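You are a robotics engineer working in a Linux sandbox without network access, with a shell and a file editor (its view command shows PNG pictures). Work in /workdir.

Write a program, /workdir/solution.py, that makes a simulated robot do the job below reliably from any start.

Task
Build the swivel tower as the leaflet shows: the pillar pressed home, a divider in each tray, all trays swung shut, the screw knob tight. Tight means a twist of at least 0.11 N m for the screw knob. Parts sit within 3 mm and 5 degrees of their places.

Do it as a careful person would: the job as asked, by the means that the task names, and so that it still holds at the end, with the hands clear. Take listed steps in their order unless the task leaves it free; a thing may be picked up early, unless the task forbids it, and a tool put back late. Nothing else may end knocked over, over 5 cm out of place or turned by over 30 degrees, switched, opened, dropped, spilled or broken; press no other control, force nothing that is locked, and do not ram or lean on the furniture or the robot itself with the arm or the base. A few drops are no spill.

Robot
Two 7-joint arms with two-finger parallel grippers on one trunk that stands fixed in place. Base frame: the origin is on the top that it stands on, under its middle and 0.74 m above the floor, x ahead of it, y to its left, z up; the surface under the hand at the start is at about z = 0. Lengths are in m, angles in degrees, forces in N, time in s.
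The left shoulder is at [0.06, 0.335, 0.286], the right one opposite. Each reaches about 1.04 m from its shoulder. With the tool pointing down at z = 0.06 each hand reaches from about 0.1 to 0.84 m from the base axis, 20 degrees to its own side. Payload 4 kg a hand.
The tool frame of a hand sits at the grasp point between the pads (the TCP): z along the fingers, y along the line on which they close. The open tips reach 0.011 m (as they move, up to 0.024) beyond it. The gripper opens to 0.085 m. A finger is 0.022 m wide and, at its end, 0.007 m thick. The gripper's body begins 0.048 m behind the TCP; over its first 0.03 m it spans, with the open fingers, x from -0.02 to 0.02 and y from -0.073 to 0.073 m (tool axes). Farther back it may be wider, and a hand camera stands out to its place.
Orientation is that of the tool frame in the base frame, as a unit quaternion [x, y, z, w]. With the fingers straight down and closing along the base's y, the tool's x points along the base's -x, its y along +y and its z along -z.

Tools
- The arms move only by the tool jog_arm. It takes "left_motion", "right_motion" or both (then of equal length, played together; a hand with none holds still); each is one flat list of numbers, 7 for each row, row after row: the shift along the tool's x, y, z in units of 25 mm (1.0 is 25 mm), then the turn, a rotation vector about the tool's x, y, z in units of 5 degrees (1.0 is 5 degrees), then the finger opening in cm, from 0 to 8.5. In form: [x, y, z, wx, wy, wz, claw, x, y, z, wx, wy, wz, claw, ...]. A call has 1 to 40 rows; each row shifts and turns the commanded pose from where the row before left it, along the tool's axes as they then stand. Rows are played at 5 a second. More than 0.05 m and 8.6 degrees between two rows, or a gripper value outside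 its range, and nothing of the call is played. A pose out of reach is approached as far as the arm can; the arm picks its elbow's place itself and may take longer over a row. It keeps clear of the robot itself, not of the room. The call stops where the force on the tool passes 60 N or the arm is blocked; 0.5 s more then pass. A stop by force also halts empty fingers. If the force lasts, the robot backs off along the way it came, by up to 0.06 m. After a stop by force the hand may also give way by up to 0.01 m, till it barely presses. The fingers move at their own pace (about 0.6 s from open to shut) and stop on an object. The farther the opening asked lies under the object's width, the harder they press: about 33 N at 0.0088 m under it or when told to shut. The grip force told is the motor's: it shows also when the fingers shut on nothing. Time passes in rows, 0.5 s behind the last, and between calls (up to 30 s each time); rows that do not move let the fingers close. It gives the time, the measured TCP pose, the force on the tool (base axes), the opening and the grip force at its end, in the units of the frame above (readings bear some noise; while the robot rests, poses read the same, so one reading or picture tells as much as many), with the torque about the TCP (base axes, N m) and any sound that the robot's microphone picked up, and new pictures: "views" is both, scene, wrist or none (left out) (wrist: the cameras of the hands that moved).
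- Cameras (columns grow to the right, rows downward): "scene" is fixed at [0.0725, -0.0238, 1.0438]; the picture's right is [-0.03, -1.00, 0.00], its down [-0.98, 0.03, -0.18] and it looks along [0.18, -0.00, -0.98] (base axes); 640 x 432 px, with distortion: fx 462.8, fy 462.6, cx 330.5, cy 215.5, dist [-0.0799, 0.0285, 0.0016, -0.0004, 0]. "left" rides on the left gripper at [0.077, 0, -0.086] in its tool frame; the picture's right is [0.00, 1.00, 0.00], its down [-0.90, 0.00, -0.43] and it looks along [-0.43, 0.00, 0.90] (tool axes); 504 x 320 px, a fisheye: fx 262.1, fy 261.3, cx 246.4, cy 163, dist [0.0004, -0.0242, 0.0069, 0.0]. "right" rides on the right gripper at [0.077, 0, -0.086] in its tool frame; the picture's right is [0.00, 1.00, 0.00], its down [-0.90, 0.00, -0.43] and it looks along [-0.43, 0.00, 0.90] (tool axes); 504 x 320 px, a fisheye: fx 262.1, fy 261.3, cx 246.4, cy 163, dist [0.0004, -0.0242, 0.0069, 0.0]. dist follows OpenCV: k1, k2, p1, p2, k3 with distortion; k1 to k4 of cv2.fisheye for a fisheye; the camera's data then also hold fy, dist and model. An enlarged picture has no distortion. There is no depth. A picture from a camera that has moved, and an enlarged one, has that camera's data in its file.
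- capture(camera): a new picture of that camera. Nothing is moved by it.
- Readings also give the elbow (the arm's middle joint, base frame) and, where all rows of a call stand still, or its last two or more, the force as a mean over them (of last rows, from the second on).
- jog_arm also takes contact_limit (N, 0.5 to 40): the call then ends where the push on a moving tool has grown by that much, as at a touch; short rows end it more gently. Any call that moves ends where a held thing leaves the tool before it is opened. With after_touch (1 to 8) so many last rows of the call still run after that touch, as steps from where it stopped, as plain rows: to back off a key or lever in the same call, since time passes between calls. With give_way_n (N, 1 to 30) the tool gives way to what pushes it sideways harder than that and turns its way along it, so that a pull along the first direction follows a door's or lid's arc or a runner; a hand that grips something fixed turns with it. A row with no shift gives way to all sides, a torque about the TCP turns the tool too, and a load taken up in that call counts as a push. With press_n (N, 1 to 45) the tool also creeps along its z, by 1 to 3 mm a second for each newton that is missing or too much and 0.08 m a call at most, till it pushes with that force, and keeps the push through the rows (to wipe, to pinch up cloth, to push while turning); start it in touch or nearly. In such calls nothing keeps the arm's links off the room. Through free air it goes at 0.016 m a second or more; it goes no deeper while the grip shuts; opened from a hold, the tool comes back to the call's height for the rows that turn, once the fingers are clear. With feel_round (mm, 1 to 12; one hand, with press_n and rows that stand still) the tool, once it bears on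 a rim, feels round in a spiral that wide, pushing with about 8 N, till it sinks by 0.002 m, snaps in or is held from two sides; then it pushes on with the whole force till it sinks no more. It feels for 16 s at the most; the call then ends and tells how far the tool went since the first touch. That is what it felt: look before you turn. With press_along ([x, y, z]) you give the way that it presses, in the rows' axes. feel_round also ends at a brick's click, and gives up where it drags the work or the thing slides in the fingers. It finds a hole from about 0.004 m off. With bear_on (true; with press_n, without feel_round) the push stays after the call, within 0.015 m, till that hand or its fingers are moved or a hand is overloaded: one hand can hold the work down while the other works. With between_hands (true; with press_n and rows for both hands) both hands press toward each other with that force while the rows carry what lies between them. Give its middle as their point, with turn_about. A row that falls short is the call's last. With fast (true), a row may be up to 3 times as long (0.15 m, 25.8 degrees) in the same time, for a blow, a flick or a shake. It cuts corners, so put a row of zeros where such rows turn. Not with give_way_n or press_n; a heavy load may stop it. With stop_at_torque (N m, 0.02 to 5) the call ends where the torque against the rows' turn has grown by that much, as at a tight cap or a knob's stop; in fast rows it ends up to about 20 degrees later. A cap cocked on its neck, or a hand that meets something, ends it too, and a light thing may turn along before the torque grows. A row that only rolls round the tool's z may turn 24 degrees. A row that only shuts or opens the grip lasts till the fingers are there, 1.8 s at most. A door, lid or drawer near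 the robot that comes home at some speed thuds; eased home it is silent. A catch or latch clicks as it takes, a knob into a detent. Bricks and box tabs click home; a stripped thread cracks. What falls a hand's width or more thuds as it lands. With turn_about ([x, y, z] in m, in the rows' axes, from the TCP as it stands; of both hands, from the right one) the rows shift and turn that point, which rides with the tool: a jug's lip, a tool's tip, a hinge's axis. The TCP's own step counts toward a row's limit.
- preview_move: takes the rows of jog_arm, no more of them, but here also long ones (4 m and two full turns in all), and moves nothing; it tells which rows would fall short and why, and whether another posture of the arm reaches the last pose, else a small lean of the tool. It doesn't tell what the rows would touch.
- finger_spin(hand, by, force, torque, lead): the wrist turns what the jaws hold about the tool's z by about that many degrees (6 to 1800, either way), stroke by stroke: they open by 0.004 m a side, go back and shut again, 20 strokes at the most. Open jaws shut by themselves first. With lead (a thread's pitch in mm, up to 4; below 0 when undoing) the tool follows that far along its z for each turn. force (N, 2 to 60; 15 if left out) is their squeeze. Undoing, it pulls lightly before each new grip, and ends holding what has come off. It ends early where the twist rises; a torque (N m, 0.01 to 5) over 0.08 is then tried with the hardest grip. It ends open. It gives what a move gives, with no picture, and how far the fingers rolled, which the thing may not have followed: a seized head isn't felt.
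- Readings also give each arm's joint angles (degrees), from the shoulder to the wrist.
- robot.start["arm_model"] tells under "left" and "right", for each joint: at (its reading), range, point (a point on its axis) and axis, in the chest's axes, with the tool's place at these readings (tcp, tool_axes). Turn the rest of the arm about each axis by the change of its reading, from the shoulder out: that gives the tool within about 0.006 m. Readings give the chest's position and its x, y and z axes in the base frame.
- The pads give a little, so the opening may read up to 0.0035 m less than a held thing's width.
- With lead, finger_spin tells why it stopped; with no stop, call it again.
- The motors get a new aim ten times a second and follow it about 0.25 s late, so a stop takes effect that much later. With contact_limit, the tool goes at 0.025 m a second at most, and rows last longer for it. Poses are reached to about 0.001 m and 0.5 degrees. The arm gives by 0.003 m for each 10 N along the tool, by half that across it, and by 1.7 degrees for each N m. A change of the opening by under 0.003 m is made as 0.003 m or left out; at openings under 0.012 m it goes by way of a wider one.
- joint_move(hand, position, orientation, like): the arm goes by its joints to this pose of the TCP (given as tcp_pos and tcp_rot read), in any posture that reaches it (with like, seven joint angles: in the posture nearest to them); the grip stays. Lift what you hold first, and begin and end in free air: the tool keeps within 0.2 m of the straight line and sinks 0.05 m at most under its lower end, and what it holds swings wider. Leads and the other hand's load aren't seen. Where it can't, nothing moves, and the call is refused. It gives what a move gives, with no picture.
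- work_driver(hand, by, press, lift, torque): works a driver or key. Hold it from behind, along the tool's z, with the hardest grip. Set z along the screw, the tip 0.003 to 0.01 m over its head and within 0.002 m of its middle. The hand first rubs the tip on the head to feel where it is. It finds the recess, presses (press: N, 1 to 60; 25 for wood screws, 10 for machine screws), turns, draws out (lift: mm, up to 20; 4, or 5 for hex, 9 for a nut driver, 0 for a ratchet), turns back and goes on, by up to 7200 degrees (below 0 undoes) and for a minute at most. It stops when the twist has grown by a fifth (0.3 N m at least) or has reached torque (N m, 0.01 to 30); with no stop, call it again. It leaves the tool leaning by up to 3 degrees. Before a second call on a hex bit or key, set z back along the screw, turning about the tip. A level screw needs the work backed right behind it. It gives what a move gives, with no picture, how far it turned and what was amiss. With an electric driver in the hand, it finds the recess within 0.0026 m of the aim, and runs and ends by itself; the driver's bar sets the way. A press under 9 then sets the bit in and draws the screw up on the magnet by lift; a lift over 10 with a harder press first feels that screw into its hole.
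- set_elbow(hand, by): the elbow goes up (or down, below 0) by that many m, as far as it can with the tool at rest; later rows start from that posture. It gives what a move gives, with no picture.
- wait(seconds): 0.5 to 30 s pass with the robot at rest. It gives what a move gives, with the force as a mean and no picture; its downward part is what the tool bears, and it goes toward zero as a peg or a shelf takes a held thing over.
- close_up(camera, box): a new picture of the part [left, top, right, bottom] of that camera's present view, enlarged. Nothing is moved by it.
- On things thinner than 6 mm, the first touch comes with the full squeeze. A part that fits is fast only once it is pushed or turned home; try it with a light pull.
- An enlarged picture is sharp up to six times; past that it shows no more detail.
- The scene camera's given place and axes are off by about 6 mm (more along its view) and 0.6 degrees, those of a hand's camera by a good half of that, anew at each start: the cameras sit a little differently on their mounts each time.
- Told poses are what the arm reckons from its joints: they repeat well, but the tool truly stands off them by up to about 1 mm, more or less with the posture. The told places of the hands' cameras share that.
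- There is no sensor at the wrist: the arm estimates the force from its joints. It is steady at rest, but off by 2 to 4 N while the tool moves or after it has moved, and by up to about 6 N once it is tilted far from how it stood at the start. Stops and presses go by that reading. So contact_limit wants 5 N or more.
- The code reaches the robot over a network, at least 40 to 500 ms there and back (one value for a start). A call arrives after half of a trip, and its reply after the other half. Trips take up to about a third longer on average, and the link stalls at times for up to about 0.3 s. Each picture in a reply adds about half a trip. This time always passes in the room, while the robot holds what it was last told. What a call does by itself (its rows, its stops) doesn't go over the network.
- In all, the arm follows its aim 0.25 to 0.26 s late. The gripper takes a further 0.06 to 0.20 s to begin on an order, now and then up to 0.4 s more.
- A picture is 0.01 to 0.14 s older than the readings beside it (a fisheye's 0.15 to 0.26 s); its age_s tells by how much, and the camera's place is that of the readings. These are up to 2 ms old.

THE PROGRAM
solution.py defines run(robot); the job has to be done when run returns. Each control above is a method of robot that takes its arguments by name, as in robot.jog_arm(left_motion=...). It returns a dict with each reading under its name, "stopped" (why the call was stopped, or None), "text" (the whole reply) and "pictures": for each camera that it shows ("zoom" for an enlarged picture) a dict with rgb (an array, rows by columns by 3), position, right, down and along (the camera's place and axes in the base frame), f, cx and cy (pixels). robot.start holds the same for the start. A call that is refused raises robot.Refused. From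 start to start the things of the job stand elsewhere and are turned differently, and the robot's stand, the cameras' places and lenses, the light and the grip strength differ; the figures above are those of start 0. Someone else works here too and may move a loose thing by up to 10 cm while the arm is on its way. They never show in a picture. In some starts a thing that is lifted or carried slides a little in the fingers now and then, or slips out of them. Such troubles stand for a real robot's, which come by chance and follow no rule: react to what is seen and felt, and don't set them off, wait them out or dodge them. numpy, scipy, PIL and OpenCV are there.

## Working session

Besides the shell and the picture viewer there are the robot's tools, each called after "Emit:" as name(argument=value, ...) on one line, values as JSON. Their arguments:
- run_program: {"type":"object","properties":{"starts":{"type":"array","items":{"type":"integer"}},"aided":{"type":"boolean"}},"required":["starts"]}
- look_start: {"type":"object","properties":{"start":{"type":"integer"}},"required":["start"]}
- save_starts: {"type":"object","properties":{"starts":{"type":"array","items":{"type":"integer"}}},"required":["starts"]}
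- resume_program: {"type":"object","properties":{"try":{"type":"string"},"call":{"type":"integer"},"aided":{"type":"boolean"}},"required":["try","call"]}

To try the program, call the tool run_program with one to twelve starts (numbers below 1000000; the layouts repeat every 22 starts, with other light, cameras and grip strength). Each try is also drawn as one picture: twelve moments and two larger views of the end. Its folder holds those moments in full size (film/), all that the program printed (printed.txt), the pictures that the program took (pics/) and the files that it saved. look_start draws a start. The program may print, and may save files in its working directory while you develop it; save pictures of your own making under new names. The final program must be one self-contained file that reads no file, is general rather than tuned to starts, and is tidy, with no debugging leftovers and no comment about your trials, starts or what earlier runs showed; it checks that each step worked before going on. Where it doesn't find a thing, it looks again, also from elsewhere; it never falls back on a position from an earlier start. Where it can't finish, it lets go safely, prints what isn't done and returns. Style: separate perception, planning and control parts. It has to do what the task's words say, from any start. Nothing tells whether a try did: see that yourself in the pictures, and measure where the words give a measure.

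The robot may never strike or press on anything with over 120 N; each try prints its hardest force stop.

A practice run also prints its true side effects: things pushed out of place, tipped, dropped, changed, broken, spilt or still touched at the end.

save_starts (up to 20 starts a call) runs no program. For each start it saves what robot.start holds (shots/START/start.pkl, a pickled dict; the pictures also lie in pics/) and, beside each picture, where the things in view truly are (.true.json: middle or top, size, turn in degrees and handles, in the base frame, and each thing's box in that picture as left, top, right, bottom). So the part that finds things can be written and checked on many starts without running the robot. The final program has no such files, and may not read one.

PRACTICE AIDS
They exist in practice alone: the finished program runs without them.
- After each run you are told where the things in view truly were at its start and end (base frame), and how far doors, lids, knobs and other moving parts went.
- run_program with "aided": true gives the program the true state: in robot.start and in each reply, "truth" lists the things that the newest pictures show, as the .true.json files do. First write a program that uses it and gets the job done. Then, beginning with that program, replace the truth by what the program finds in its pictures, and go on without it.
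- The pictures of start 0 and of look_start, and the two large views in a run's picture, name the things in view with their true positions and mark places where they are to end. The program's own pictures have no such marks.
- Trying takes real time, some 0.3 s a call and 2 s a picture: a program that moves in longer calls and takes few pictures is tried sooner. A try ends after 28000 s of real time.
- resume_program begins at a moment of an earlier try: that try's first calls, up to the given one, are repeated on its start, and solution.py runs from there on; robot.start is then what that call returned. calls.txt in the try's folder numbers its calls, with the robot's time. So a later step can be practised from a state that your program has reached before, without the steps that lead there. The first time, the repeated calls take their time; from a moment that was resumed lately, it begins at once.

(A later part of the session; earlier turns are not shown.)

```bash
cd /workdir; sed -n 520,809p src/30_perception*
```

```text
            if (len(poses) < 40 and rests(body, self.solids, 10 * MM)
                    and shows_colour(name, body, looks, self.views, self.solids)):
                refine([body], self.views, (5, 5, 5, 10, 10, 10), self.solids,
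                       doubts=(3, 2, 1.2, 0.7, 0.4))
                poses += [body.pose] * bool(rests(body, self.solids, 6 * MM))
        return poses


def flute_peaks(views, region, height):
    """The poses of upright dividers whose flutes some views may show near a height, best first."""
    xs, ys = (np.arange(*span, MM) for span in np.transpose(region))
    points = np.dstack([*np.meshgrid(xs, ys), np.full((len(ys), len(xs)), height)])
    shades = [np.log(view.read(view.project(points)[0])[..., :3].mean(2) + 15) for view in views]
    kernel, yaws, scores = np.zeros((75, 75)), np.arange(0, 180, 2.5), []
    kernel[38], kernel[36] = np.outer((1, -1), flute(np.arange(-37, 38)))
    for yaw in yaws:
        turned = cv2.warpAffine(kernel, cv2.getRotationMatrix2D((37, 37), -yaw, 1), (75, 75))
        scores.append(sum(cv2.dilate(cv2.filter2D(shade, -1, turned - turned.mean()),
                                     np.ones((7, 7))) for shade in shades))
    scores = np.array(scores)
    return [shift(xs[x], ys[y], height - 0.02) @ turn_z(yaws[scores[:, y, x].argmax()])
            for y, x in summits(scores.max(0), 9, 2000)]


def in_line(pose, other):
    """Whether two dividers stand in one line, so that their flutes may be the same one."""
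    ends = abs(place(inv(other) @ pose, [(-0.03, 0, 0.02), (0.03, 0, 0.02)]))
    return ends[:, 1].max() < 6 * MM and ends[:, 0].min() < 0.04 and ends[:, 2].max() < 0.02


def crossing(eyes, points):
    """The point nearest to the sight lines from some eyes through some points."""
    rays = unit(points - eyes)
    across = np.eye(3) - rays[:, :, None] * rays[:, None]
    return np.linalg.solve(across.sum(0), np.einsum("nij,nj->i", across, eyes))


def locate_flute(pose, views, solids):
    """Places a divider by its flute in two or more views; gives the flute's contrast and the pose."""
    for span in ((4, 6, 0, 0, 0, 4), (3, 6, 0, 0, 0, 2.4)):
        dividers = [Body(DIVIDER, pose) for _ in views]
        contrasts = np.array([fit_divider(*pair, solids, span) for pair in zip(dividers, views)])
        count_crests(dividers, views)
        pose = dividers[contrasts.argmax()].pose
    plain = contrasts > 0.25
    if plain.sum() < 2:
        return 0.0, pose
    eyes = np.array([view.pose[:3, 3] for view in views])[plain]
    first, last = (crossing(eyes, np.array([place(d.pose, (x, 0, 0.02)) for d in dividers])[plain])
                   for x in (-0.037, 0.037))
    x, y, z = unit(last - first)
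    return contrasts[plain].mean(), (shift(*(first + last) / 2) @ turn([0, 0, np.arctan2(y, x)])
                                     @ turn([0, -np.arcsin(z), 0]) @ shift(z=-0.02))


def standing_dividers(views, region, height, solids, known):
    """The dividers that show their flutes near a height, but for known ones, with their contrasts."""
    tried = []
    for pose in flute_peaks(views, region, height):
        if len(tried) < 4 and not any(in_line(pose, other) for other in known + tried):
            tried.append(pose)
    found = (locate_flute(pose, views, solids) for pose in tried)
    return [item for item in found if not any(in_line(item[1], other) for other in known)]


def spread(body):
    return np.vstack([solid.surface(5 * MM) for solid in body.solids()])


def rests(body, solids, leeway):
    """Whether a body lies on the table or on some solids, give or take a leeway."""
    points = spread(body)
    lowest = points[:, 2].min()
    return lowest > -leeway and min(lowest, clearance(points, solids)) < leeway


def shows_colour(name, body, looks, views, solids):
    return has_colour(name, *hue_of(body, views, looks.patches, [*solids, *body.solids()]))


def stands_out(body, views, solids):
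    """The share of a white outline along which the inside is clearly the whiter side."""
    found = [np.zeros(1)]
    for trace in traces_of(body, views, solids):
        out = trace.normal * (2 * MM * trace.white * norm(trace.pull, axis=1))[:, None]
        outer, inner = trace.view.read(trace.pixels + [out, -out])[..., 3]
        found.append(inner > 1.12 * outer)
    return np.concatenate(found).mean()


def evidence(body, views, solids):
    """How surely views show a body: the more of its outline they bear out, the surer."""
    found = [np.zeros(1)]
    for trace in traces_of(body, views, solids):
        blur = trace.blur(0.4 * MM)
        trace.scan(2 * blur.max())
        found.append(trace.nearest(blur)[1] - 0.35)
    found = np.concatenate(found)
    return found.sum() / np.sqrt(len(found))


class Scene:
    """Where the things of the job are: loose ones on the table, built ones on the foot."""

    def __init__(self):
        self.foot = None      # the pose of the tower
        self.fixed = {}       # the stand and the rack
        self.loose = {}
        self.built = {}       # with poses in the tower's frame, in the order of building

    def tower(self, but=None, bare=False):
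        """The foot with what is built on it, as one body; a bare one shows foot and pillar only."""
        parts = [body for name, body in self.built.items() if name != but]
        layers = [body for body in parts if body.shape in (TRAY, LID) and not bare]
        shown = [Body(FOOT, shift()), *(body for body in parts if body.shape is PILLAR)]
        shown += layers[-1:]
        return Body(assembly(shown, [body for body in parts if body not in shown]), self.foot)

    def track(self, view, solids=(), turns=(0,)):
        """Finds the tower a little off its noted place, perhaps turned round its rod."""
        shape, solids = self.tower().shape, [*solids, *self.on_table()]
        guesses = [Body(shape, self.foot @ swung(angle)) for angle in turns]
        self.foot = levelled(max(guesses, key=lambda g: fit_on_table(g, [view], solids, 6, 5)).pose)

    def refit(self, views, solids, pivot):
        """Fits the tower closely at a point, then its top tray; gives the views' agreement."""
        base, solids = self.tower(bare=True), solids + self.on_table()
        base.pose, base.pivot = levelled(self.foot), shift(*pivot)
        refine([base], views, (2, 2, 1, 0.25, 0.25, 2), solids, doubts=(1, 0.6, 0.4, 0.25, 0.2))
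        self.foot = levelled(base.frame, base.frame[2, 3]) @ inv(base.pivot)
        name = self.open_tray()
        if name:
            noted = self.built[name].pose
            tray = Body(TRAY, self.foot @ swung(yaw_of(noted), noted[2, 3]), ROD)
            others = solids + self.tower(name).solids()
            search(tray, views, (0, 0, 0, 0, 0, 6), others, ticks=25)
            refine([tray], views[-1:], (0.7, 0.7, 0.5, 0, 0, 2), others)
            self.built[name].pose = levelled(inv(self.foot) @ tray.pose, noted[2, 3])
        return agreement(base, views, solids, 0.1)

    def seat(self, step):
        """Where a part belongs; a divider goes where its tray has swung to."""
        if step.kind.shape is DIVIDER:
            return self.foot @ self.built[self.open_tray()].pose @ shift(z=TRAY_FLOOR)
        return self.foot @ step.seat

    def on_table(self, but=None):
        """The solids of all that is not in the tower."""
        bodies = [body for name, body in {**self.fixed, **self.loose}.items() if name != but]
        return [solid for body in bodies for solid in body.solids()]

    def solids(self, but=None):
        return self.on_table(but) + ([] if self.foot is None else self.tower(but).solids())

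    def guesses(self, name, shape, views, near, reach):
        """Where some views may show a part that lies anyhow within `reach` of a place."""
        layers = [body.pose[2, 3] + TRAY_HEIGHT for body in self.built.values()]
        known = [body.pose for body in self.loose.values() if body.shape is shape]
        heap = Heap(views, [near[:2, 3] - reach, near[:2, 3] + reach], self.solids())
        return heap.guesses(name, shape, max(layers, default=0.039), known)

    def open_tray(self):
        """The name of the top tray, unless there is none or the lid is on it."""
        layers = [name for name, body in self.built.items() if body.shape in (TRAY, LID)]
        return layers[-1] if layers and layers[-1] in TRAY_HUES else None

    def set_rack(self, rack, names):
        """Notes the rack, with its y toward the stand, and the named dividers in its slots."""
        toward = place(inv(rack.pose), self.fixed["stand"].pose[:3, 3])
        rack.pose = rack.pose @ turn_z(0 if toward[1] > 0 else 180)
        self.fixed["rack"] = rack
        for slot, name in enumerate(names):
            self.loose[name] = Body(DIVIDER, rack.pose @ shift(0, (2 - slot) * SLOT_PITCH, SLOT_FLOOR))

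    def bench(self):
        """The frame of the work place: at the stand, and turned like the rack."""
        return shift(*self.fixed["stand"].pose[:3, 3]) @ turn_z(yaw_of(self.fixed["rack"].pose))


def calibrate_on_pads(pictures, eye, mount, gap):
    """Pins a hand camera's mount by where its pictures show the pads; `eye` is its told pose."""
    views = [View(picture, mount) for picture in pictures]
    for view in views:
        view.told = eye
    pads = Body(pad_outline(gap), shift())
    search(pads, views, (9, 9, 9, 0, 0, 0), ticks=19)
    refine([pads], views, (3, 3, 3, 0.3, 0.3, 0.3))
    if agreement(pads, views) > 0.5:
        mount.pin(inv(eye)[:3, 3], pads.pose[:3, 3] @ eye[:3, :3])


def fit_on_table(body, views, solids, span=6, turning=4):
    """Fits a body that stands level within `span` mm of its pose; gives the views' agreement."""
    search(body, views, (span, span, 0, 0, 0, turning), solids, ticks=13)
    refine([body], views, (3, 3, 0.5, 0.2, 0.2, turning), solids)
    return agreement(body, views, solids, 0.12)


def fit_turnable(body, views, solids):
    """Fits a tray or the lid: first its middle, then its turn."""
    fit_on_table(body, views, solids, 7, 0)
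    ears = body.shape.marks()
    turned = [Body(ears, body.pose @ turn_z(angle)) for angle in (0, -12, 12, -24, 24)]
    best = max(turned, key=lambda guess: fit_on_table(guess, views, solids, 0, 7))
    body.pose = body.pose @ turn_z(yaw_of(inv(body.pose) @ best.pose))
    refine([body], views, (3, 3, 0.5, 0.2, 0.2, 4), solids)
    return min(agreement(body, views, solids, 0.12),
               agreement(Body(ears, body.pose), views, solids, 0.12) + 0.1)


def fit_in_tower(body, views, solids):
    """Fits a part that may sit a little high, askew or turned on the tower."""
    turning, tipping = 8 * (body.shape in (TRAY, LID)), 2 * (body.shape is not KNOB)
    search(body, views, (3, 3, 3, 0, 0, turning), solids, ticks=7)
    refine([body], views, (2, 2, 1.5, tipping, tipping, turning), solids,
           doubts=(1.5, 1, 0.7, 0.4, 0.25))
    return agreement(body, views, solids, 0.1)


def fit_divider(body, view, solids, span):
    """Fits a divider within `span` (mm and degrees) of its pose; gives its flute's contrast."""
    start, coarse = body.frame, np.array([1, 0.6, 1, 1, 2, 0.8])
    likely = in_metres((3, 6, 1.5, 1, 1.5, 3))
    for span, ticks in ((span, coarse), (np.minimum(span, coarse), coarse / 4)):
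        axes = [np.linspace(-s, s, 2 * int(np.ceil(s / tick)) + 1) for s, tick in zip(span, ticks)]
        steps = in_metres(list(itertools.product(*axes)))
        contrast = flute_contrast(body, view, solids, steps)
        far = np.log1p(((steps + step_between(start, body.frame)) / likely) ** 2).sum(1)
        best = np.argmax((contrast + 0.01) * (1 - 0.05 * far))
        body.step(steps[best])
    return contrast[best]


def fit_in_hand(body, view):
    """Fits a part whose pivot lies between the pads, where it may have slid and swung."""
    if body.shape is DIVIDER:
        view = View(view.picture, view.mount)    # the top edge shows between the fingers
        return fit_divider(body, view, [], (6, 2.4, 4, 0, 10, 0)) > 0.14
    across, along = (0, 2.4, 0, 3, 0, 3), (5, 0, 3, 0, 9, 0)
    orders, freedom = ([], [across, along], [along, across], [along]), (2, 0.8, 1.5, 1.5, 2.5, 2)
    if body.shape is KNOB:
        orders, freedom = ([(4, 2.4, 0, 0, 0, 0)],), (2, 0.8, 0.2, 0, 0, 0)
    guesses = [Body(body.shape, body.pose, body.pivot) for _ in orders]
    for guess, order in zip(guesses, orders):
        for span in order:
            search(guess, [view], span, ticks=17)
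        for doubts in ((2, 1.5, 1.0, 0.6), (1.0, 0.7, 0.5, 0.3, 0.2)):
            if body.shape in (TRAY, LID):
                marks = Body(body.shape.marks(), guess.pose)
                search(marks, [view], (0, 0, 0, 0, 0, 7), ticks=29)
                guess.pose = marks.pose
            refine([guess], [view], freedom, doubts=doubts)
    body.pose = max(guesses, key=lambda guess: agreement(guess, [view], [], 0.08)).pose
    return agreement(body, [view], [], 0.08) > 0.4


def has_fallen(pose):
    return tilt_of(pose) > 2


def fit_stray(name, shape, poses, views, solids):
    """Fits a part that lies anyhow to close views, from the best of some poses; None if it fails."""
    looks = LOOKS[shape]
    guesses = [Body(looks.shape, pose, shape.middle()) for pose in poses]
    freedom = (4, 4, 4, 6, 6, 6) if len(views) > 1 else (2, 2, 2, 3, 3, 3)
    for guess in guesses:
        refine([guess], views, freedom, solids, doubts=(2, 1.4, 1, 0.7, 0.5, 0.3))
    body = max(guesses, key=lambda guess: evidence(guess, views, solids))
    seen = agreement(body, views, solids, 0.12) > 0.45
    if shape is DIVIDER and len(views) > 1:
        flips = [body.frame @ turn_y(angle) @ inv(body.pivot) for angle in (0, 180)]
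        if abs(body.pose[2, 2]) < 0.8:
            body.pose = max(flips, key=lambda pose: evidence(Body(CUT_CORNERS, pose), views, solids))
        else:
            body.pose = max(flips, key=lambda pose: pose[2, 2])
            seen = max(fit_divider(Body(DIVIDER, body.pose), view, solids, (4, 1.8, 0, 0, 0, 1.6))
                       for view in views) > 0.2
    if seen and shows_colour(name, body, looks, views, solids):
        return Body(shape, body.pose)
    return None


def tidied(body):
    """A found part, set level if it nearly is; a round one is turned so that its y lies level."""
    pose = body.pose
    if tilt_of(pose) < 5:
        pose = levelled(pose, pose[2, 3] * (pose[2, 3] > 3 * MM))
    elif LOOKS[body.shape].spin == 0:
        pose = pose @ turn([0, 0, np.arctan2(pose[2, 1], pose[2, 0])])
    return Body(body.shape, pose)
```

```bash
cd /workdir; sed -n 1,420p src/40_planning*
```

```text
# ======================================================================================
# Planning
# ======================================================================================

@dataclass(eq=False)
class Grip:
    """A way to hold a part."""
    pose: np.ndarray    # of the tool, in the part's frame
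    width: float        # the opening that holds the part
    opening: float      # the opening that goes round it
    cost: float

    @property
    def lean(self):
        """How far the tool leans when the part is upright."""
        return 180 - tilt_of(self.pose)


@dataclass(eq=False)
class Kind:
    """A kind of part: its shape and the ways to hold it."""
    shape: Shape
    grips: list                 # those in which it can be fitted
    spare: list                 # those that only serve to set it upright after a fall
    turns: tuple = (0,)         # turns about its z that leave it the same
    leeway: float = 2.5 * MM    # how far from its seat it may be seen to sit


@dataclass
class Step:
    """A step of the leaflet: a part, its seat in the tower, and the height where it enters."""
    name: str
    kind: Kind
    seat: np.ndarray
    entry: float

    @property
    def lift(self):
        """How far above its seat the part is clear of the tower."""
        return self.entry - self.seat[2, 3] + 7 * MM


def pinch(at, lean, depth, width, room, cost=0.0):
    """A grip that closes along the y of a frame, with the tips `depth` beyond its origin.

    The tool comes down along the frame's z, leaning toward its x.  The depth, the part's width
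    and the room beside each open finger are in millimetres.
    """
    pose = at @ turn_y(lean) @ shift(z=finger_reach(width * MM) - depth * MM) @ DOWN
    return Grip(pose, width * MM, (width + 2 * room) * MM, cost)


def spot_at(x, y, z):
    return shift(x * MM, y * MM, z * MM)


def both_ways(grips):
    """Grips with the camera on either side."""
    return [replace(grip, pose=grip.pose @ turn_z(roll)) for grip in grips for roll in (0, 180)]


def round_grips(height, depth, width, room, leans, cost=0):
    """Grips from all sides on something round that stands on the part's axis."""
    return both_ways(pinch(spot_at(0, 0, height) @ turn_z(yaw), lean, depth, width, room,
                           cost + min(lean / 25, 2))
                     for lean in leans for yaw in range(0, 360 if lean % 180 else 180, 15))


def wall_grips():
    """Grips on a tray's wall; the best are upright and let the camera look down on the sleeve."""
    grips = both_ways(pinch(turn_z(angle - 90) @ spot_at(0, 39.4, 17), lean, 7, 4.5, 6.75)
                      for angle in (-62, -45, -30, 32, 50, 130, 148, 210, 225, 242)
                      for lean in (0, 12, -12, 24, -24, 35, -35))
    return [replace(grip, cost=grip.lean / 25 + 2 * max(-grip.pose[2, 0], 0)
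                    + ((inv(grip.pose) @ ROD)[0, 3] < -0.015)) for grip in grips]


def edge_grips():
    """Grips on a divider's top edge; those that lean keep the knuckles off the rod."""
    ways = ((0, 11.5, 0), (16, 11.5, 6), (13, 11.8, 12), (10, 12.7, 17), (6, 14, 24), (0, 15, 30))
    return both_ways(pinch(spot_at(side * offset, 0, height), side * lean, 0, 3, 5.5,
                           lean / 40 + offset / 40)
                     for offset, height, lean in ways for side in (1, -1))


def fallen_divider_grips():
    """Grips across a divider that lies flat, and on its faces from the ends and from below."""
    across = [pinch(spot_at(x, 0, 10) @ turn_x(side * 90), lean, 2 - abs(lean) / 7, 20, 6,
                    abs(lean) / 15 + (24 - abs(x)) / 20)
              for x in (24, -24, 12, -12, 0) for side in (1, -1) for lean in (0, 18, -18)]
    ends = [pinch(spot_at(side * 28, 0, 10), side * lean, 4, 3, 5.5, 0.5)
            for side in (1, -1) for lean in (55, 90, 125, 155)]
    below = [pinch(spot_at(x, 0, 8), 180, 0, 3, 5.5, 1) for x in (22, -22, 0)]
    return both_ways(across + ends + below)


def face_grips(radius, height, thickness, angles):
    """Grips on both faces of a disc, from its rim."""
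    return both_ways(pinch(turn_z(angle) @ spot_at(radius, 0, height) @ turn_y(90) @ turn_z(90),
                           0, 0, thickness, 6, 1) for angle in angles)


def ear_grips(at, depth, width, leans):
    """Grips across something round that stands out from a disc at a frame's x."""
    return both_ways(pinch(at, lean, depth, width, 6, 1.5) for lean in leans)


ANY_TURN = tuple(range(0, 360, 15))
PILLAR_KIND = Kind(
    PILLAR, round_grips(103, 12, 16, 12, (0, 15, 28)),
    round_grips(100, 1, 16, 8, (45, 58)) + round_grips(85, 3, 16, 8, (58,))
    + round_grips(64, 5, 16, 8, (90, 115)) + round_grips(30, 5, 16, 8, (90, 125, 180)),
    ANY_TURN, 8 * MM)
TRAY_KIND = Kind(
    TRAY, wall_grips(),
    face_grips(26, 12, 24, (-60, -30, 0, 30, 150, 180, 210, 240))
    + ear_grips(spot_at(0, 55, 11) @ turn_z(90), 2, 19, (55, 90, 120, 150, 180)),
    leeway=5 * MM)
DIVIDER_KIND = Kind(DIVIDER, edge_grips(), fallen_divider_grips(), (0, 180), 4 * MM)
LID_KIND = Kind(
    LID, round_grips(18, 8, 17, 9.5, (0,)) + round_grips(19, 4, 17, 9.5, (18, 32)),
    round_grips(20, 0, 17, 8, (52,)) + face_grips(27, 3.5, 7, (-120, -90, -60, -30, 0, 30, 135))
    + ear_grips(spot_at(0, 55, 5) @ turn_z(90), 2, 25, (90, 120, 150, 180))
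    + ear_grips(spot_at(-53, 0, 5) @ turn_z(180), 2, 22, (90, 120, 150, 180)))
KNOB_KIND = Kind(
    KNOB, round_grips(15, 7, 28, 8, (0,)),
    round_grips(15, 5, 28, 8, (18, 33)) + round_grips(14, 2, 28, 7, (45, 57))
    + round_grips(5, 0, 18, 7, (180,)) + round_grips(14, 3, 28, 6, (90, 125, 155), cost=2),
    ANY_TURN, 9 * MM)
TURNING_GRIP = KNOB_KIND.grips[0]


def leaflet():
    """The steps of the leaflet, in their order."""
    steps = [Step("pillar", PILLAR_KIND, PEG @ shift(z=FOOT_TOP), PEG_TOP)]
    for level, tray in enumerate(TRAY_HUES):
        base = FOOT_TOP + level * TRAY_HEIGHT
        steps += [Step(tray, TRAY_KIND, shift(z=base), STUD_TOP),
                  Step(f"divider of the {tray}", DIVIDER_KIND, shift(z=base + TRAY_FLOOR),
                       base + TRAY_HEIGHT)]
    return steps + [Step("lid", LID_KIND, shift(z=LID_SEAT), STUD_TOP),
                    Step("knob", KNOB_KIND, ROD @ shift(z=THREAD_START), STUD_TOP)]


class Chain:
    """The kinematics of one arm."""
    WRIST = 0.3095
    LEAST_ROOM = np.radians([5, 4, 5, 3, 5, 3, 6])    # what each joint keeps from its ends

    def __init__(self, model, chest):
        self.zero, self.limits = np.radians(model["at"]), np.radians(model["range"])
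        self.limits[4] = np.radians([-110, 110])    # farther round, the wrist would flip over
        self.refused = []                           # joints that the robot would not swing to
        self.points = place(chest, model["point"])
        self.axes = unit(np.array(model["axis"]) @ chest[:3, :3].T)
        tool = shift(*model["tcp"])
        tool[:3, :3] = Rotation.from_matrix(np.array(model["tool_axes"]).T).as_matrix()
        self.tool = chest @ tool
        self.base, self.shoulder = shift(*self.points[0, :2]), self.points[1]
        self.upper = norm(self.points[3] - self.points[1])
        self.fore = norm(self.points[5] - self.points[3])

    def forward(self, joints):
        """The tool's pose, the Jacobian and the elbow's place."""
        rotation, offset, points, axes = np.eye(3), np.zeros(3), [], []
        for point, axis, angle in zip(self.points, self.axes, joints - self.zero):
            points.append(rotation @ point + offset)
            axes.append(rotation @ axis)
            rotation = rotation @ cv2.Rodrigues(axis * angle)[0]
            offset = points[-1] - rotation @ point
        pose = shift(*offset)
        pose[:3, :3] = rotation
        pose = pose @ self.tool
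        return pose, np.c_[np.cross(axes, pose[:3, 3] - points), axes].T, points[3]

    def solve(self, joints, pose, free=1.0, rounds=6):
        """The nearest joints that reach a pose, moving only the free ones, and the elbow's place."""
        for _ in range(rounds):
            now, jacobian, elbow = self.forward(joints)
            jacobian = jacobian * free
            turned = cv2.Rodrigues(pose[:3, :3] @ now[:3, :3].T)[0].ravel()
            error = np.r_[pose[:3, 3] - now[:3, 3], turned]
            step = jacobian.T @ np.linalg.solve(jacobian @ jacobian.T + 1e-5 * np.eye(6), error)
            joints = joints + step / max(1, 2 * abs(step).max())
            if norm(error) < 0.01:
                return joints, elbow
        return None, None

    def follow(self, joints, poses):
        """The joints along a path, moved as little as can be, as the arm does it.

        Returns the last joints and the elbow's places, or None if a joint nears its end.
        """
        least, elbows = np.minimum(self.LEAST_ROOM, self.room(joints) - 0.01), []
        for pose in poses:
            joints, elbow = self.solve(joints, pose)
            if joints is None or (self.room(joints) < least).any():
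                return None
            elbows.append(elbow)
        return joints, np.array(elbows)

    def natural(self, pose, swivel):
        """The joints that reach a pose with the elbow up and the third at `swivel`, or None."""
        joints = np.radians([0, 15, swivel, 90, 0, 75, 0])
        have, want = (complex(*(self.wrist(tool) - self.shoulder)[:2])
                      for tool in (self.forward(joints)[0], pose))
        joints[0] = np.angle(want / have) * np.sign(self.axes[0, 2])
        tool, jacobian, _ = self.forward(joints)
        joints[6] = np.radians(yaw_of(inv(tool) @ pose)) * np.sign(jacobian[3:, 6] @ tool[:3, 2])
        joints = self.solve(joints, pose, np.arange(7) != 2, 20)[0]
        if joints is None:
            return None
        joints = np.radians(wrap(np.degrees(joints)))
        return joints if (self.room(joints) > self.LEAST_ROOM).all() else None

    def room(self, joints):
        return np.minimum(joints - self.limits[:, 0], self.limits[:, 1] - joints)

    def wrist(self, pose):
        return pose[:3, 3] - self.WRIST * pose[:3, 2]

    def forearm(self, pose):
        """The direction of the forearm with the elbow up."""
        out = self.wrist(pose) - self.shoulder
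        length = norm(out)
        along = np.clip((length ** 2 + self.fore ** 2 - self.upper ** 2) / (2 * length),
                        -self.fore, self.fore)
        under = unit(out * out[2] - [0, 0, length ** 2])
        return (out / length * along + under * np.sqrt(self.fore ** 2 - along ** 2)) / self.fore

    def roll(self, pose):
        """About the angle of the last joint for a pose: 180 with the camera toward the base."""
        x, y, _ = self.forearm(pose) @ pose[:3, :3]
        return np.degrees(np.arctan2(-y, x))

    def upright(self, point, roll):
        """The pose that points straight down at a point with the given roll."""
        pose = shift(*point) @ DOWN
        return pose @ turn_z(roll - self.roll(pose))

    def is_easy(self, joints):
        """Whether the elbow is still near its highest place and the shoulder is not wound up."""
        pose, _, elbow = self.forward(joints)
        out = unit(self.wrist(pose) - self.shoulder)
        aside = unit(np.cross([0, 0, 1], out)) @ (elbow - self.shoulder)
        return abs(aside) < 0.17 and abs(joints[2]) < np.radians(80)

    def strain(self, pose):
        """How awkward a pose is with the elbow up: 0 is easy, inf is out of reach."""
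        out = self.wrist(pose) - self.shoulder
        length = norm(out)
        if not 0.252 < length < self.upper + self.fore - 0.018:
            return np.inf
        forearm, side = self.forearm(pose), unit(np.cross([0, 0, 1], out))
        ahead, aside, under = np.array([forearm, side, np.cross(side, forearm)]) @ pose[:3, 2]
        bend, twist = np.degrees(np.arctan2([np.hypot(aside, under), abs(aside)], [ahead, under]))
        over = np.maximum([(0.29 - length) / 0.04, (length - 0.66) / 0.05, (bend - 98) / 12,
                           (32 - bend) / 14, (twist - 70) / 20, (abs(self.roll(pose)) - 140) / 25], 0)
        return np.inf if bend > 113 or twist > 105 else float((over ** 2).sum())

    def balls(self, poses, elbows):
        """Balls (x, y, z, radius) that hold the arm and its hand at each pose of a path."""
        poses, share = np.array(poses), np.linspace(0.2, 1, 5)[:, None, None]
        wrists = poses[:, :3, 3] - self.WRIST * poses[:, :3, 2]
        links = np.vstack([self.shoulder + share * (elbows - self.shoulder),
                           elbows + share * (wrists - elbows)]).reshape(-1, 3)
        hand = np.vstack([place(pose, HAND_BALLS[:, :3]) for pose in poses])
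        return np.vstack([np.c_[links, np.full(len(links), 0.05)],
                          np.c_[hand, np.tile(HAND_BALLS[:, 3], len(poses))]])


HAND_BALLS = np.array([(0, 0, -250, 50), (0, 0, -195, 48), (0, 0, -135, 45), (55, 22, -158, 35),
                       (55, -22, -158, 35), (80, 0, -105, 27), (-38, 0, -105, 28), (0, 0, -80, 35),
                       (0, 48, -68, 28), (0, -48, -68, 28), (0, 0, -30, 32), (0, 0, 5, 22)]) * MM


def ball_gap(first, second):
    return (cdist(first[:, :3], second[:, :3]) - first[:, 3:] - second[:, 3]).min()


def glide(start, end, step=0.048, angle=8.3, extra_roll=0, pivot=None):
    """Poses from one pose to another: in a straight line, or in an arc round `pivot`."""
    axis = np.cross(start[:3, 2], end[:3, 2])
    swing = unit(axis) * np.arctan2(norm(axis), start[:3, 2] @ end[:3, 2])
    roll = yaw_of(inv(turn(swing) @ start) @ end) + extra_roll
    a, b = start[:3, 3], end[:3, 3]
    length = norm(b - a)
    if pivot is not None:
        first, last = complex(*a[:2] - pivot), complex(*b[:2] - pivot)
        length = np.hypot(abs(np.log(last / first)) * max(abs(first), abs(last)), b[2] - a[2])
    count = int(np.ceil(max(1, length / step, np.hypot(roll, np.degrees(norm(swing))) / angle)))
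    poses = []
    for t in np.arange(1, count + 1) / count:
        pose = turn(swing * t) @ start @ turn_z(roll * t)
        pose[:3, 3] = a + (b - a) * t
        if pivot is not None:
            spot = first * (last / first) ** t
            pose[:2, 3] = pivot + [spot.real, spot.imag]
        poses.append(pose)
    return poses


def raised(pose, height):
    """The pose, lifted to at least that height."""
    return shift(z=max(height - pose[2, 3], 0)) @ pose


def climb(start, end):
    """The poses straight up or down from one pose to another; none if they are the same."""
    return glide(start, end) if abs(end[2, 3] - start[2, 3]) > 1e-6 else []


@dataclass
class Route:
    """A way for an arm, the joints at its end and the room that it sweeps.

    A leg is a list of poses for the tool, or one pose with the joints to swing to.
    """
    legs: list
    joints: np.ndarray
    balls: np.ndarray

    def __add__(self, later):
        return Route(self.legs + later.legs, later.joints, np.vstack([self.balls, later.balls]))


@dataclass
class Site:
    """Where a part is taken or put, what stands round it, and from how far above it is reached."""
    pose: np.ndarray
    things: list
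    above: float
    crowding: dict = field(default_factory=dict)    # by the tool's pose
    visits: dict = field(default_factory=dict)      # by arm and grip


@dataclass
class Transfer:
    """A way to carry a part: which arm holds it how, and the pose that it is put to."""
    side: str
    grip: Grip
    target: np.ndarray
    cost: float
    balls: np.ndarray = None


def opposite(side):
    return "left" if side == "right" else "right"


def way_out(pose):
    """The steepest direction in which a part slides out between the pads."""
    return unit(np.array([0, 0, 1]) - pose[2, 1] * pose[:3, 1])


def robot_solids(chains):
    """The fixed parts of the robot: the arms' bases and the camera pole."""
    solids = [cylinder(55, (0, 80)), box((-110, 75), (-30, 30), (0, 125)),
              cylinder(20, (0, 1000)).moved(shift(0.02) @ turn_y(-13))]
    for chain in chains.values():
        solids += [cylinder(50, (0, 200)).moved(chain.base),
                   cylinder(72, (200, 350)).moved(chain.base)]
    return solids


def bench_solids(bench):
    """What surrounds the work place, in the frame of the pillar's stand with the rack at -y.

    The leaflets lean behind stand and rack, a neighbour's things lie beyond the rack, and
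    walls close the bench at the back and at its other end.
    """
    slope = shift(0.058) @ turn_y(36)
    solids = [box((0, 150), span, (0, 335)).moved(slope) for span in ((-178, 258), (-790, -350))]
    solids += [box((-230, 60), (-700, -290), (0, 80)), cylinder(24, (0, 46), (-80, 345)),
               box((-250, 250), (430, 800), (0, 40)), box((290, 400), (-1500, 1500), (0, 2000)),
               box((-1000, 400), (800, 900), (0, 2000))]
    return [solid.moved(bench) for solid in solids]


class Planner:
    """Chooses arms, grips and routes that keep clear of everything known."""
    HOVER, HEADROOM, STANDOFF = 0.06, 0.21, 0.08
    TABLE = box((-2000, 2000), (-2000, 2000), (-100, 0))

    def __init__(self, chains):
        self.chains, self.robot, self.bench = chains, robot_solids(chains), []
        self.place, self.skins = shift(), {}
        self.shunned = []    # tool poses at which taking the present part has failed
        self.neighbour = {side: cylinder(60, (200, 720)).moved(chains[opposite(side)].base)
                          for side in chains}

    def set_bench(self, pose):
        self.place, self.bench = pose, bench_solids(pose)

    def skin(self, gap):
        """Points on the fingers and on the rest of the hand."""
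        if gap not in self.skins:
            self.skins[gap] = [np.vstack([solid.surface(spacing) for solid in solids(gap)])
                               for solids, spacing in ((finger_solids, 7 * MM),
                                                       (hand_solids, 12 * MM))]
        return self.skins[gap]

    def crowding(self, pose, gap, things):
        """How near the hand comes to things at a pose: 0 is free, inf is too near."""
        fingers, hand = (place(pose, points) for points in self.skin(gap))
        balls = place(pose, HAND_BALLS[:, :3])

        def near(solids):
            return [s for s in solids if (s.distance(balls) - HAND_BALLS[:, 3]).min() < 0.045]

        things, fixed = near(things), near(self.robot + self.bench)
        spare = min(clearance(fingers, [*things, self.TABLE]) * 4 - 6 * MM,
                    clearance(hand, things) - 4 * MM, hand[:, 2].min() - 0.015,
                    clearance(np.vstack([fingers, hand]), fixed) - 8 * MM)
        return np.inf if spare < 0 else 1.5 * max(1 - spare / 0.012, 0) ** 2

    def sweep(self, side, poses, elbows):
        """The balls that an arm sweeps, or None if it would meet the bench or the other arm."""
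```

```bash
cd /workdir; sed -n 420,722p src/40_planning*; cat src/50_control*
```

```text
        """The balls that an arm sweeps, or None if it would meet the bench or the other arm."""
        balls = self.chains[side].balls(poses, np.array(elbows))
        links = balls[:-len(HAND_BALLS) * len(poses)]
        hit = any((solid.distance(links[:, :3]) < links[:, 3]).any() for solid in self.bench)
        hit |= (self.neighbour[side].distance(balls[:, :3]) < balls[:, 3] + 0.005).any()
        return None if hit else balls

    def trace(self, side, joints, poses):
        """The route along given poses, or None if the arm cannot follow them."""
        if not poses:
            return Route([], joints, np.empty((0, 4)))
        followed = self.chains[side].follow(joints, poses)
        balls = self.sweep(side, poses, followed[1]) if followed else None
        return None if balls is None else Route([(poses, None)], followed[0], balls)

    def route(self, side, joints, start, end, things, load=(), dip=0.0, fussy=False):
        """A route up, across and down, from whose end the tool can sink by `dip` and rise again.

        `load` holds points of a carried part in the tool frame.  A fussy route must leave the
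        arm in a good posture.
        """
        body = np.vstack([HAND_BALLS, *(np.r_[point, 0] for point in load)])
        fixed = [*self.bench, *self.robot, self.TABLE]

        def gaps(poses, solids):
            centres = np.stack([place(pose, body[:, :3]) for pose in poses])
            return np.array([(solid.distance(centres) - body[:, 3]).min() for solid in solids])

        allowed = gaps([start, end], fixed) - 4 * MM

        def clear(poses, margin):
            least = np.r_[np.minimum(allowed, margin), [margin] * len(things)]
            return (gaps(poses, fixed + things) > least).all()

        low = shift(z=-dip) @ end
        onward = climb(end, low) + climb(low, raised(end, self.HEADROOM if dip else 0))
        glides, spare = itertools.tee(self.glides(side, joints, start, end, clear))
        easy = (route for route in glides if self.chains[side].is_easy(route.joints))
        swings, high = self.swings(side, joints, start, end, clear), raised(end, self.HEADROOM)
        both = (first + then for first in self.glides(side, joints, start, high, clear)
                for then in self.swings(side, first.joints, high, end, clear))
        routes = itertools.chain(easy, swings, both, () if fussy else spare)
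        return next((route for route in routes if self.trace(side, route.joints, onward)), None)

    def glides(self, side, joints, start, end, clear):
        """The lowest clear routes in rows: a straight one, and one round the shoulder."""
        chain = self.chains[side]
        roll = 360 * round((chain.roll(end) - chain.roll(start) - yaw_of(inv(start) @ end)) / 360)
        for pivot in (None, chain.shoulder[:2]):
            for height in np.arange(min(start[2, 3], end[2, 3]), 0.45, 0.02):
                up, over = raised(start, height), raised(end, height)
                if clear([up, *glide(up, over, 0.02, 12, roll, pivot)], 0.015):
                    poses = (climb(start, up) + glide(up, over, extra_roll=roll, pivot=pivot)
                             + climb(over, end))
                    route = self.trace(side, joints, poses)
                    if route:
                        yield route
                    break

    def swings(self, side, joints, start, end, clear):
        """Clear routes that cross over by the joints, into the posture with the elbow up."""
        chain = self.chains[side]
        heights = np.arange(min(start[2, 3], end[2, 3]), 0.45, 0.03)
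        for swivel in (0, 35, -35):
            for height in heights[heights > 0.11]:
                up, over = raised(start, height), raised(end, height)
                goal = chain.natural(over, swivel)
                if goal is None or any(abs(goal - other).max() < 0.3 for other in chain.refused):
                    continue
                first = self.trace(side, joints, climb(start, up))
                last = first and self.trace(side, goal, climb(over, end))
                if not last:
                    continue
                poses, _, elbows = zip(*map(chain.forward, np.linspace(first.joints, goal, 24)))
                balls, path = self.sweep(side, poses, elbows), np.array(poses)[:, :3, 3]
                if (balls is not None and balls[:, 2].min() > 0.08 and clear(poses, 0.035)
                        and cdist(path, np.linspace(path[0], path[-1])).min(1).max() < 0.18
                        and path[:, 2].min() > height - 0.04):
                    yield first + Route([(over, goal)], goal, balls) + last
                    break

    def parking(self, side, joints, start, things, wanted, taken):
        """A route that leaves the room that is `wanted` and keeps out of the room that is `taken`."""
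        chain, outward = self.chains[side], 1 if side == "left" else -1
        roll = np.clip(chain.roll(start), -120, 120)
        for margin, out, angle in itertools.product((0.12, 0.06, 0.02, 0), (0.38, 0.5),
                                                    range(-20, 121, 20)):
            point = place(chain.base @ turn_z(outward * angle), (out, 0, 0.32))
            end = chain.upright(point, roll)
            if ball_gap(np.c_[place(end, HAND_BALLS[:, :3]), HAND_BALLS[:, 3]], wanted) < margin:
                continue
            route = self.route(side, joints, start, end, things)
            if (route and ball_gap(chain.balls([end], chain.forward(route.joints)[2][None]), wanted)
                    > margin and ball_gap(route.balls, taken) > -0.01):
                return route
        return None

    def roll_range(self, side, joints, pose, gap, things):
        """The least and the greatest roll that the tool can take on the spot, and their room."""
        chain, ends, balls = self.chains[side], [], [np.empty((0, 4))]
        for way in (-1, 1):
            at, roll = joints, chain.roll(pose)
            while way * roll < 120:
                rolled = chain.upright(pose[:3, 3], roll + 8 * way)
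                route = self.crowding(rolled, gap, things) < np.inf and self.trace(side, at, [rolled])
                if not route:
                    break
                at, roll = route.joints, roll + 8 * way
                balls.append(route.balls)
            ends.append(roll)
        return *ends, np.vstack(balls)

    def picks(self, source, arms, grips):
        """All ways to take a part that are in reach and clear, the cheapest first."""
        picks = []
        for (side, (_, now)), grip in itertools.product(arms.items(), grips):
            chain, pose = self.chains[side], source.pose @ grip.pose
            if pose[2, 2] < -0.4:
                failed = sum(norm((pose - other)[:3, 3]) < 0.012
                             and abs(pose[:3, 1] @ other[:3, 1]) > 0.9 for other in self.shunned)
                cost = (grip.cost + 2 * failed + self.effort(side, source, pose, grip.opening)
                        + abs(chain.roll(pose) - chain.roll(now)) / 600)
                picks += [Transfer(side, grip, None, cost)] * bool(cost < np.inf)
        return sorted(picks, key=lambda pick: pick.cost)

    def choices(self, kind, source, target, picks):
        """The transfers that begin with some picks and end clear, the cheapest first."""
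        choices = []
        for pick, angle in itertools.product(picks, kind.turns):
            chain, grip, part = self.chains[pick.side], pick.grip, target.pose @ turn_z(angle)
            cost = pick.cost + self.effort(pick.side, target, part @ grip.pose, grip.opening)
            if cost < np.inf:
                cost += abs(chain.roll(part @ grip.pose) - chain.roll(source.pose @ grip.pose)) / 600
                choices.append(Transfer(pick.side, grip, part, cost))
        return sorted(choices, key=lambda choice: choice.cost)

    def effort(self, side, site, pose, opening):
        """How hard it is for an arm to work at a pose: 0 is easy, inf is impossible."""
        chain = self.chains[side]
        strain, room = chain.strain(pose), self.neighbour[side].distance(chain.wrist(pose))
        if strain == np.inf or room < 0.06:
            return np.inf
        strain += max((0.16 - room) / 0.05, 0) ** 2
        key = tuple(np.rint(pose[:3].ravel() * 1000).astype(int))
        if key not in site.crowding:
            site.crowding[key] = self.crowding(pose, opening, site.things)
        return strain + site.crowding[key]

    def visit(self, side, joints, start, site, low, load=()):
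        """The route to a site, down to a pose there and up again, or None."""
        high = shift(z=site.above) @ low
        over = self.route(side, joints, start, high, site.things, load, site.above, True)
        dip = over and self.trace(side, over.joints, climb(high, low) + climb(low, high))
        return dip and over + dip

    def rehearse(self, kind, source, target, choice, arms):
        """Whether the arm can make a transfer from where it is; notes the room that it needs."""
        side, grip = choice.side, choice.grip
        if (side, grip) not in source.visits:
            source.visits[side, grip] = self.visit(side, *arms[side], source, source.pose @ grip.pose)
        route = source.visits[side, grip]
        if route and target:
            start = shift(z=source.above) @ source.pose @ grip.pose
            load = place(inv(grip.pose), kind.shape.skin())
            then = self.visit(side, route.joints, start, target, choice.target @ grip.pose, load)
            route = then and route + then
        choice.balls = route and route.balls
        return bool(route)

    def transfer(self, kind, source, target, arms, picks):
        """The cheapest transfer that an arm can follow, or None; with no target, a mere pick."""
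        tried = []
        for choice in self.choices(kind, source, target, picks) if target else picks:
            pick = source.pose @ choice.grip.pose
            alike = sum(side == choice.side and norm(pose - pick) < 0.3 for side, pose in tried)
            if alike < 2 and len(tried) < 16:
                if self.rehearse(kind, source, target, choice, arms):
                    return choice
                tried.append((choice.side, pick))
        return None

    def free_spots(self, shape, things):
        """A few places on the table with room for a part, as near to both arms as can be."""
        radius = norm(shape.skin()[:, :2], axis=1).max() / MM
        disc = np.vstack([arc((radius + 8) * share, 2, spacing=8) for share in (1, 0.7, 0.35)])

        def ease(spot):
            return sum(min(chain.strain(chain.upright(place(spot, (0, 0, 0.03)), 0)), 3)
                       for chain in self.chains.values())

        def room(spot):
            return clearance(place(spot, disc[:, :3]), things + self.robot + self.bench)

        spots = [self.place @ shift(x, y) for x in np.arange(-0.39, -0.02, 0.03)
                 for y in np.arange(-0.23, 0.36, 0.03)]
        chosen = []
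        for spot in sorted(spots, key=lambda spot: ease(spot) - 5 * min(room(spot), 0.04)):
            if len(chosen) < 6 and room(spot) > 0 and all(apart(spot, s) > 0.07 for s in chosen):
                chosen.append(spot)
        return chosen

    def stops(self, kind, things, target, arms):
        """Where a part may be stood on its way to a target, each with the cost of going on."""
        stops = []
        for spot in self.free_spots(kind.shape, things):
            for angle in (0,) if kind.turns == ANY_TURN else np.arange(4) * 90 / len(kind.turns):
                stop = Site(spot @ turn_z(angle), things, self.HOVER)
                onward = self.choices(kind, stop, target, self.picks(stop, arms, kind.grips))
                stops.append((onward[0].cost if onward else 100, stop))
        return sorted(stops, key=lambda stop: stop[0])

    def relay(self, kind, source, stops, arms, picks):
        """The cheapest transfer to one of some stops, and its cost with that of going on."""
        ways = [(choice.cost + onward, stop) for onward, stop in stops
                for choice in self.choices(kind, source, stop, picks)[:1]]
        for cost, stop in sorted(ways, key=lambda way: way[0])[:8]:
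            choice = self.transfer(kind, source, stop, arms, picks)
            if choice:
                return cost, choice
        return np.inf, None

    def landings(self, kind, side, grip, stops):
        """The poses at which an arm can stand a part that it holds, the best first."""
        costs = [(onward + self.effort(side, stop, pose @ grip.pose, grip.opening), pose)
                 for onward, stop in stops for pose in (stop.pose @ turn_z(a) for a in kind.turns)]
        return [pose for cost, pose in sorted(costs, key=lambda way: way[0]) if cost < 100]

    def layings(self, kind, side, grip, things):
        """The poses at which an arm that points straight down can lay down a part that it holds."""
        height = max(place(inv(grip.pose), kind.shape.skin())[:, 2].max(), finger_reach(grip.width))
        return [self.chains[side].upright(place(spot, (0, 0, height)), roll) @ inv(grip.pose)
                for spot in self.free_spots(kind.shape, things) for roll in (0, 90, -90)]

    def can_share(self, first, second):
        """Whether two hands keep clear of each other in their grips on one part."""
        if first.pose[:3, 2] @ second.pose[:3, 2] > 0.55:
            return False
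        for still, moving in ((first, second), (second, first)):
            solids = [solid.moved(inv(moving.pose) @ still.pose)
                      for solid in finger_solids(still.width) + hand_solids(still.width)]
            for gap, back in ((moving.width, 0), (moving.opening, 0), (moving.opening, 0.02)):
                if clearance(np.vstack(self.skin(gap)) - [0, 0, back], solids) < 4 * MM:
                    return False
        return True

    def takeovers(self, kind, side, held, stops):
        """Grips for the other arm on a held part: first those in which it can stand the part,
        then those from which it can hand it back in such a grip, then any that lean less."""
        grips = sorted(kind.grips + kind.spare, key=lambda grip: grip.cost + grip.lean / 100)

        @functools.cache
        def stands(side, grip):
            return grip.lean < 60 and any(
                onward < 100 and self.chains[side].strain(stop.pose @ turn_z(angle) @ grip.pose) < 2
                for onward, stop in stops for angle in kind.turns[::2])

        def returns(grip):
            return any(stands(side, other) and self.can_share(grip, other) for other in grips[:150])

        for suits in (lambda grip: stands(opposite(side), grip), returns,
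                      lambda grip: grip.lean < held.lean - 30):
            yield from (grip for grip in grips if self.can_share(held, grip) and suits(grip))

    def meetings(self, side, held, taken, things):
        """The poses of a part at which the other arm can take it over, each with its cost."""
        across = unit(held.pose[:3, 2] - taken.pose[:3, 2]) * (-1 if side == "left" else 1)
        frame = shift(*held.pose[:3, 3])
        frame[:3, :3] = Rotation.align_vectors([across], [[0, 1, 0]])[0].as_matrix()
        hands, found = ((side, held), (opposite(side), taken)), []
        middle = np.clip(self.place[1, 3], -0.3, 0.3)
        for roll, pitch in itertools.product(range(-45, 46, 15), range(0, 360, 20)):
            attitude = turn_x(roll) @ turn_y(pitch) @ inv(frame)
            if max((attitude @ grip.pose)[2, 2] for _, grip in hands) > 0.05:
                continue
            for x, y, yaw in itertools.product((0.26, 0.36), (0, middle / 2, middle), (0, 30, -30)):
                pose = shift(x, y, 0.23) @ turn_z(yaw) @ attitude
                cost = sum(self.chains[arm].strain(pose @ grip.pose) for arm, grip in hands)
                found.append((cost + 3 * abs(y - middle) + abs(roll) / 90 + abs(yaw) / 90, pose))
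        site = Site(shift(), things, 0)
        found = [(cost + sum(self.effort(arm, site, pose @ grip.pose, grip.opening)
                             for arm, grip in hands), pose)
                 for cost, pose in sorted(found, key=lambda way: way[0])[:12]]
        return [way for way in found if way[0] < 12]

    def handover(self, kind, side, held, stops, arms, things):
        """How the other arm can take over a held part, or None."""
        taker, ways = opposite(side), []
        for grip in itertools.islice(self.takeovers(kind, side, held, stops), 40):
            ways += [Transfer(taker, grip, pose, cost + grip.cost)
                     for cost, pose in self.meetings(side, held, grip, things)[:3]]
            if len(ways) > 15:
                break
        load = place(inv(held.pose), kind.shape.skin())
        for way in sorted(ways, key=lambda way: way.cost):
            giving, taking = way.target @ held.pose, way.target @ way.grip.pose
            out, ready = (pose @ shift(z=-self.STANDOFF) for pose in (giving, taking))
            first = self.route(side, *arms[side], giving, things, load)
            second = first and self.route(taker, *arms[taker], ready,
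                                          things + hand_at(giving, held.width))
            if (second and self.trace(taker, second.joints, glide(ready, taking))
                    and self.trace(side, first.joints, glide(giving, out))):
                return way
        return None


# ======================================================================================
# Control
# ======================================================================================

class Arm:
    """One arm with its gripper and its camera."""
    WIDE, TOUCH, HARDEST_TWIST = 85 * MM, 7, 0.4

    def __init__(self, robot, side):
        self.robot, self.side = robot, side
        start = robot.start
        chest = shift(*start["chest position"])
        chest[:3, :3] = np.array(start["chest axes"]).T
        self.chain, self.heard = Chain(start["arm_model"][side], chest), ""
        self.read(start)
        self.aim, self.claw = self.pose, self.WIDE
        self.lens, self.mount = start["pictures"][side], Mount()
        self.eye = inv(self.pose) @ told_pose(self.lens)

    def read(self, reply):
        side = self.side
        self.pose = shift(*reply[f"{side}_tcp_pos"])
        self.pose[:3, :3] = Rotation.from_quat(reply[f"{side}_tcp_rot"]).as_matrix()
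        self.joints, self.gap = np.radians(reply[f"{side}_joint angles"]), reply[f"{side}_finger_gap"]
        self.elbow = np.array(reply[f"{side}_elbow"])
        self.heard += str(reply.get("heard", ""))
        return reply

    def balls(self):
        return self.chain.balls([self.pose], self.elbow[None])

    def rows(self, poses):
        """The flat list of rows that leads from the present aim through some poses."""
        steps = np.array([step_between(a, b) for a, b in zip([self.aim, *poses], poses)])
        return np.c_[steps[:, :3] / 0.025, np.degrees(steps[:, 3:]) / 5,
                     np.full(len(poses), self.claw * 100)].ravel().tolist()

    def note(self, reply, aim):
        """Takes in the reply to rows that led to `aim`; tells why they fell short, if they did."""
        self.read(reply)
        short = reply["stopped"] or ("out of reach" if "out of reach" in reply["text"] else None)
        self.aim = self.pose if short else aim
        return short

    def play(self, poses, **options):
        """Plays rows through some poses; gives the last reply and why they fell short, if so."""
        for first in range(0, len(poses), 40):
            part = poses[first:first + 40]
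            reply = self.robot.jog_arm(**{f"{self.side}_motion": self.rows(part)}, **options)
            short = self.note(reply, part[-1])
            if short:
                break
        return reply, short

    def trim(self):
        """In free air the tool rests within a step of its aim, which keeps the aim known."""
        off = np.clip(self.aim[:3, 3] - self.pose[:3, 3], -0.65 * MM, 0.65 * MM)
        twist = np.clip(rotation_vector(self.aim @ inv(self.pose)), -0.005, 0.005)
        self.aim = turn(twist) @ self.pose
        self.aim[:3, 3] = self.pose[:3, 3] + off

    def follow(self, poses):
        """Goes through free air and comes to rest."""
        short = self.play([*poses, poses[-1]])[1]
        if short:
            raise Trouble(f"the {self.side} arm fell short: {short}")
        self.trim()

    def take(self, route):
        for way, joints in route.legs:
            if joints is None:
                self.follow(way)
            else:
                self.swing(way, joints)

    def swing(self, pose, joints):
        """Goes to a pose by the joints."""
        try:
            reply = self.robot.joint_move(
                hand=self.side, position=pose[:3, 3].tolist(), like=np.degrees(joints).tolist(),
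                orientation=Rotation.from_matrix(pose[:3, :3]).as_quat().tolist())
        except self.robot.Refused:
            self.chain.refused.append(joints)
            raise
        short = self.note(reply, pose)
        if short:
            raise Trouble(f"the {self.side} arm fell short: {short}")
        self.trim()
        self.move(pose)

    def move(self, pose, step=0.048):
        self.follow(glide(self.aim, pose, step))

    def rise(self, height, step=0.02):
        self.move(shift(z=height) @ self.aim, step)

    def feel(self, poses):
        """Goes through poses as far as the way is free; tells whether it touched something."""
        short = self.play(poses, contact_limit=self.TOUCH)[1]
        if short and "force" not in short:
            raise Trouble(f"the {self.side} arm fell short: {short}")
        return bool(short)

    def reach(self, pose, step=5 * MM):
        return self.feel(glide(self.aim, pose, step, 2))

    def press(self, force, seconds, **options):
        """Pushes straight down with a force."""
        along = (-self.pose[2, :3]).tolist()
        self.play([self.aim] * round(5 * seconds), press_n=force, press_along=along, **options)
        self.aim = self.pose

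    def set_jaws(self, opening):
        self.claw = opening
        self.play([self.aim])

    def holds(self, grip):
        return self.claw == 0 and abs(self.gap - grip.width) < max(0.15 * grip.width, 2.2 * MM)

    def twist(self, axis, angle, force):
        """Presses down and turns clockwise round an upright axis; tells if the torque stopped it."""
        angles = np.linspace(0, angle, int(np.ceil(angle / 8)) + 1)
        poses = [axis @ turn_z(-angle) @ inv(axis) @ self.aim for angle in (0, *angles)]
        short = self.play(poses, press_n=force, stop_at_torque=self.HARDEST_TWIST)[1]
        self.aim = self.pose
        if short and "torque" not in short:
            raise Trouble(f"the {self.side} arm fell short: {short}")
        return bool(short)

    def roll_to(self, roll):
        """Rolls the tool on the spot, the way that the last joint allows."""
        angle = roll - self.chain.roll(self.aim)
        shares = np.linspace(0, 1, int(abs(angle) / 20) + 2)[1:]
        self.follow([self.aim @ turn_z(share * angle) for share in shares])

    def camera(self, pose):
        """The hand's camera as it would stand with the tool at a pose."""
        return Camera(self.lens, pose @ self.eye, self.mount, hand_at(pose, self.gap))

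    def view(self, picture):
        return View(picture, self.mount, hand_at(self.pose, self.gap))

    def glance(self):
        return self.view(self.robot.capture(camera=self.side)["pictures"][self.side])

    def close_up(self, points, margin=12):
        """An enlarged view of some points."""
        camera = self.camera(self.pose)
        pixels = np.clip(camera.project(points)[0], 0, camera.size)
        middle = (pixels.min(0) + pixels.max(0)) / 2
        half = np.maximum(np.ptp(pixels, axis=0) / 2 + margin, 42)
        corners = np.clip([middle - half, middle + half], 0, camera.size).astype(int)
        reply = self.robot.close_up(camera=self.side, box=corners.ravel().tolist())
        return self.view(reply["pictures"]["zoom"])


def follow_together(robot, paths):
    """Plays a path for each of both arms at the same time and brings them to rest."""
    count = max(len(poses) for poses in paths.values()) + 1
    paths = {arm: poses + poses[-1:] * (count - len(poses)) for arm, poses in paths.items()}
    for first in range(0, count, 40):
        parts = {arm: poses[first:first + 40] for arm, poses in paths.items()}
        reply = robot.jog_arm(**{f"{arm.side}_motion": arm.rows(part) for arm, part in parts.items()})
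        if any([arm.note(reply, part[-1]) for arm, part in parts.items()]):
            return
    for arm in paths:
        arm.trim()
```

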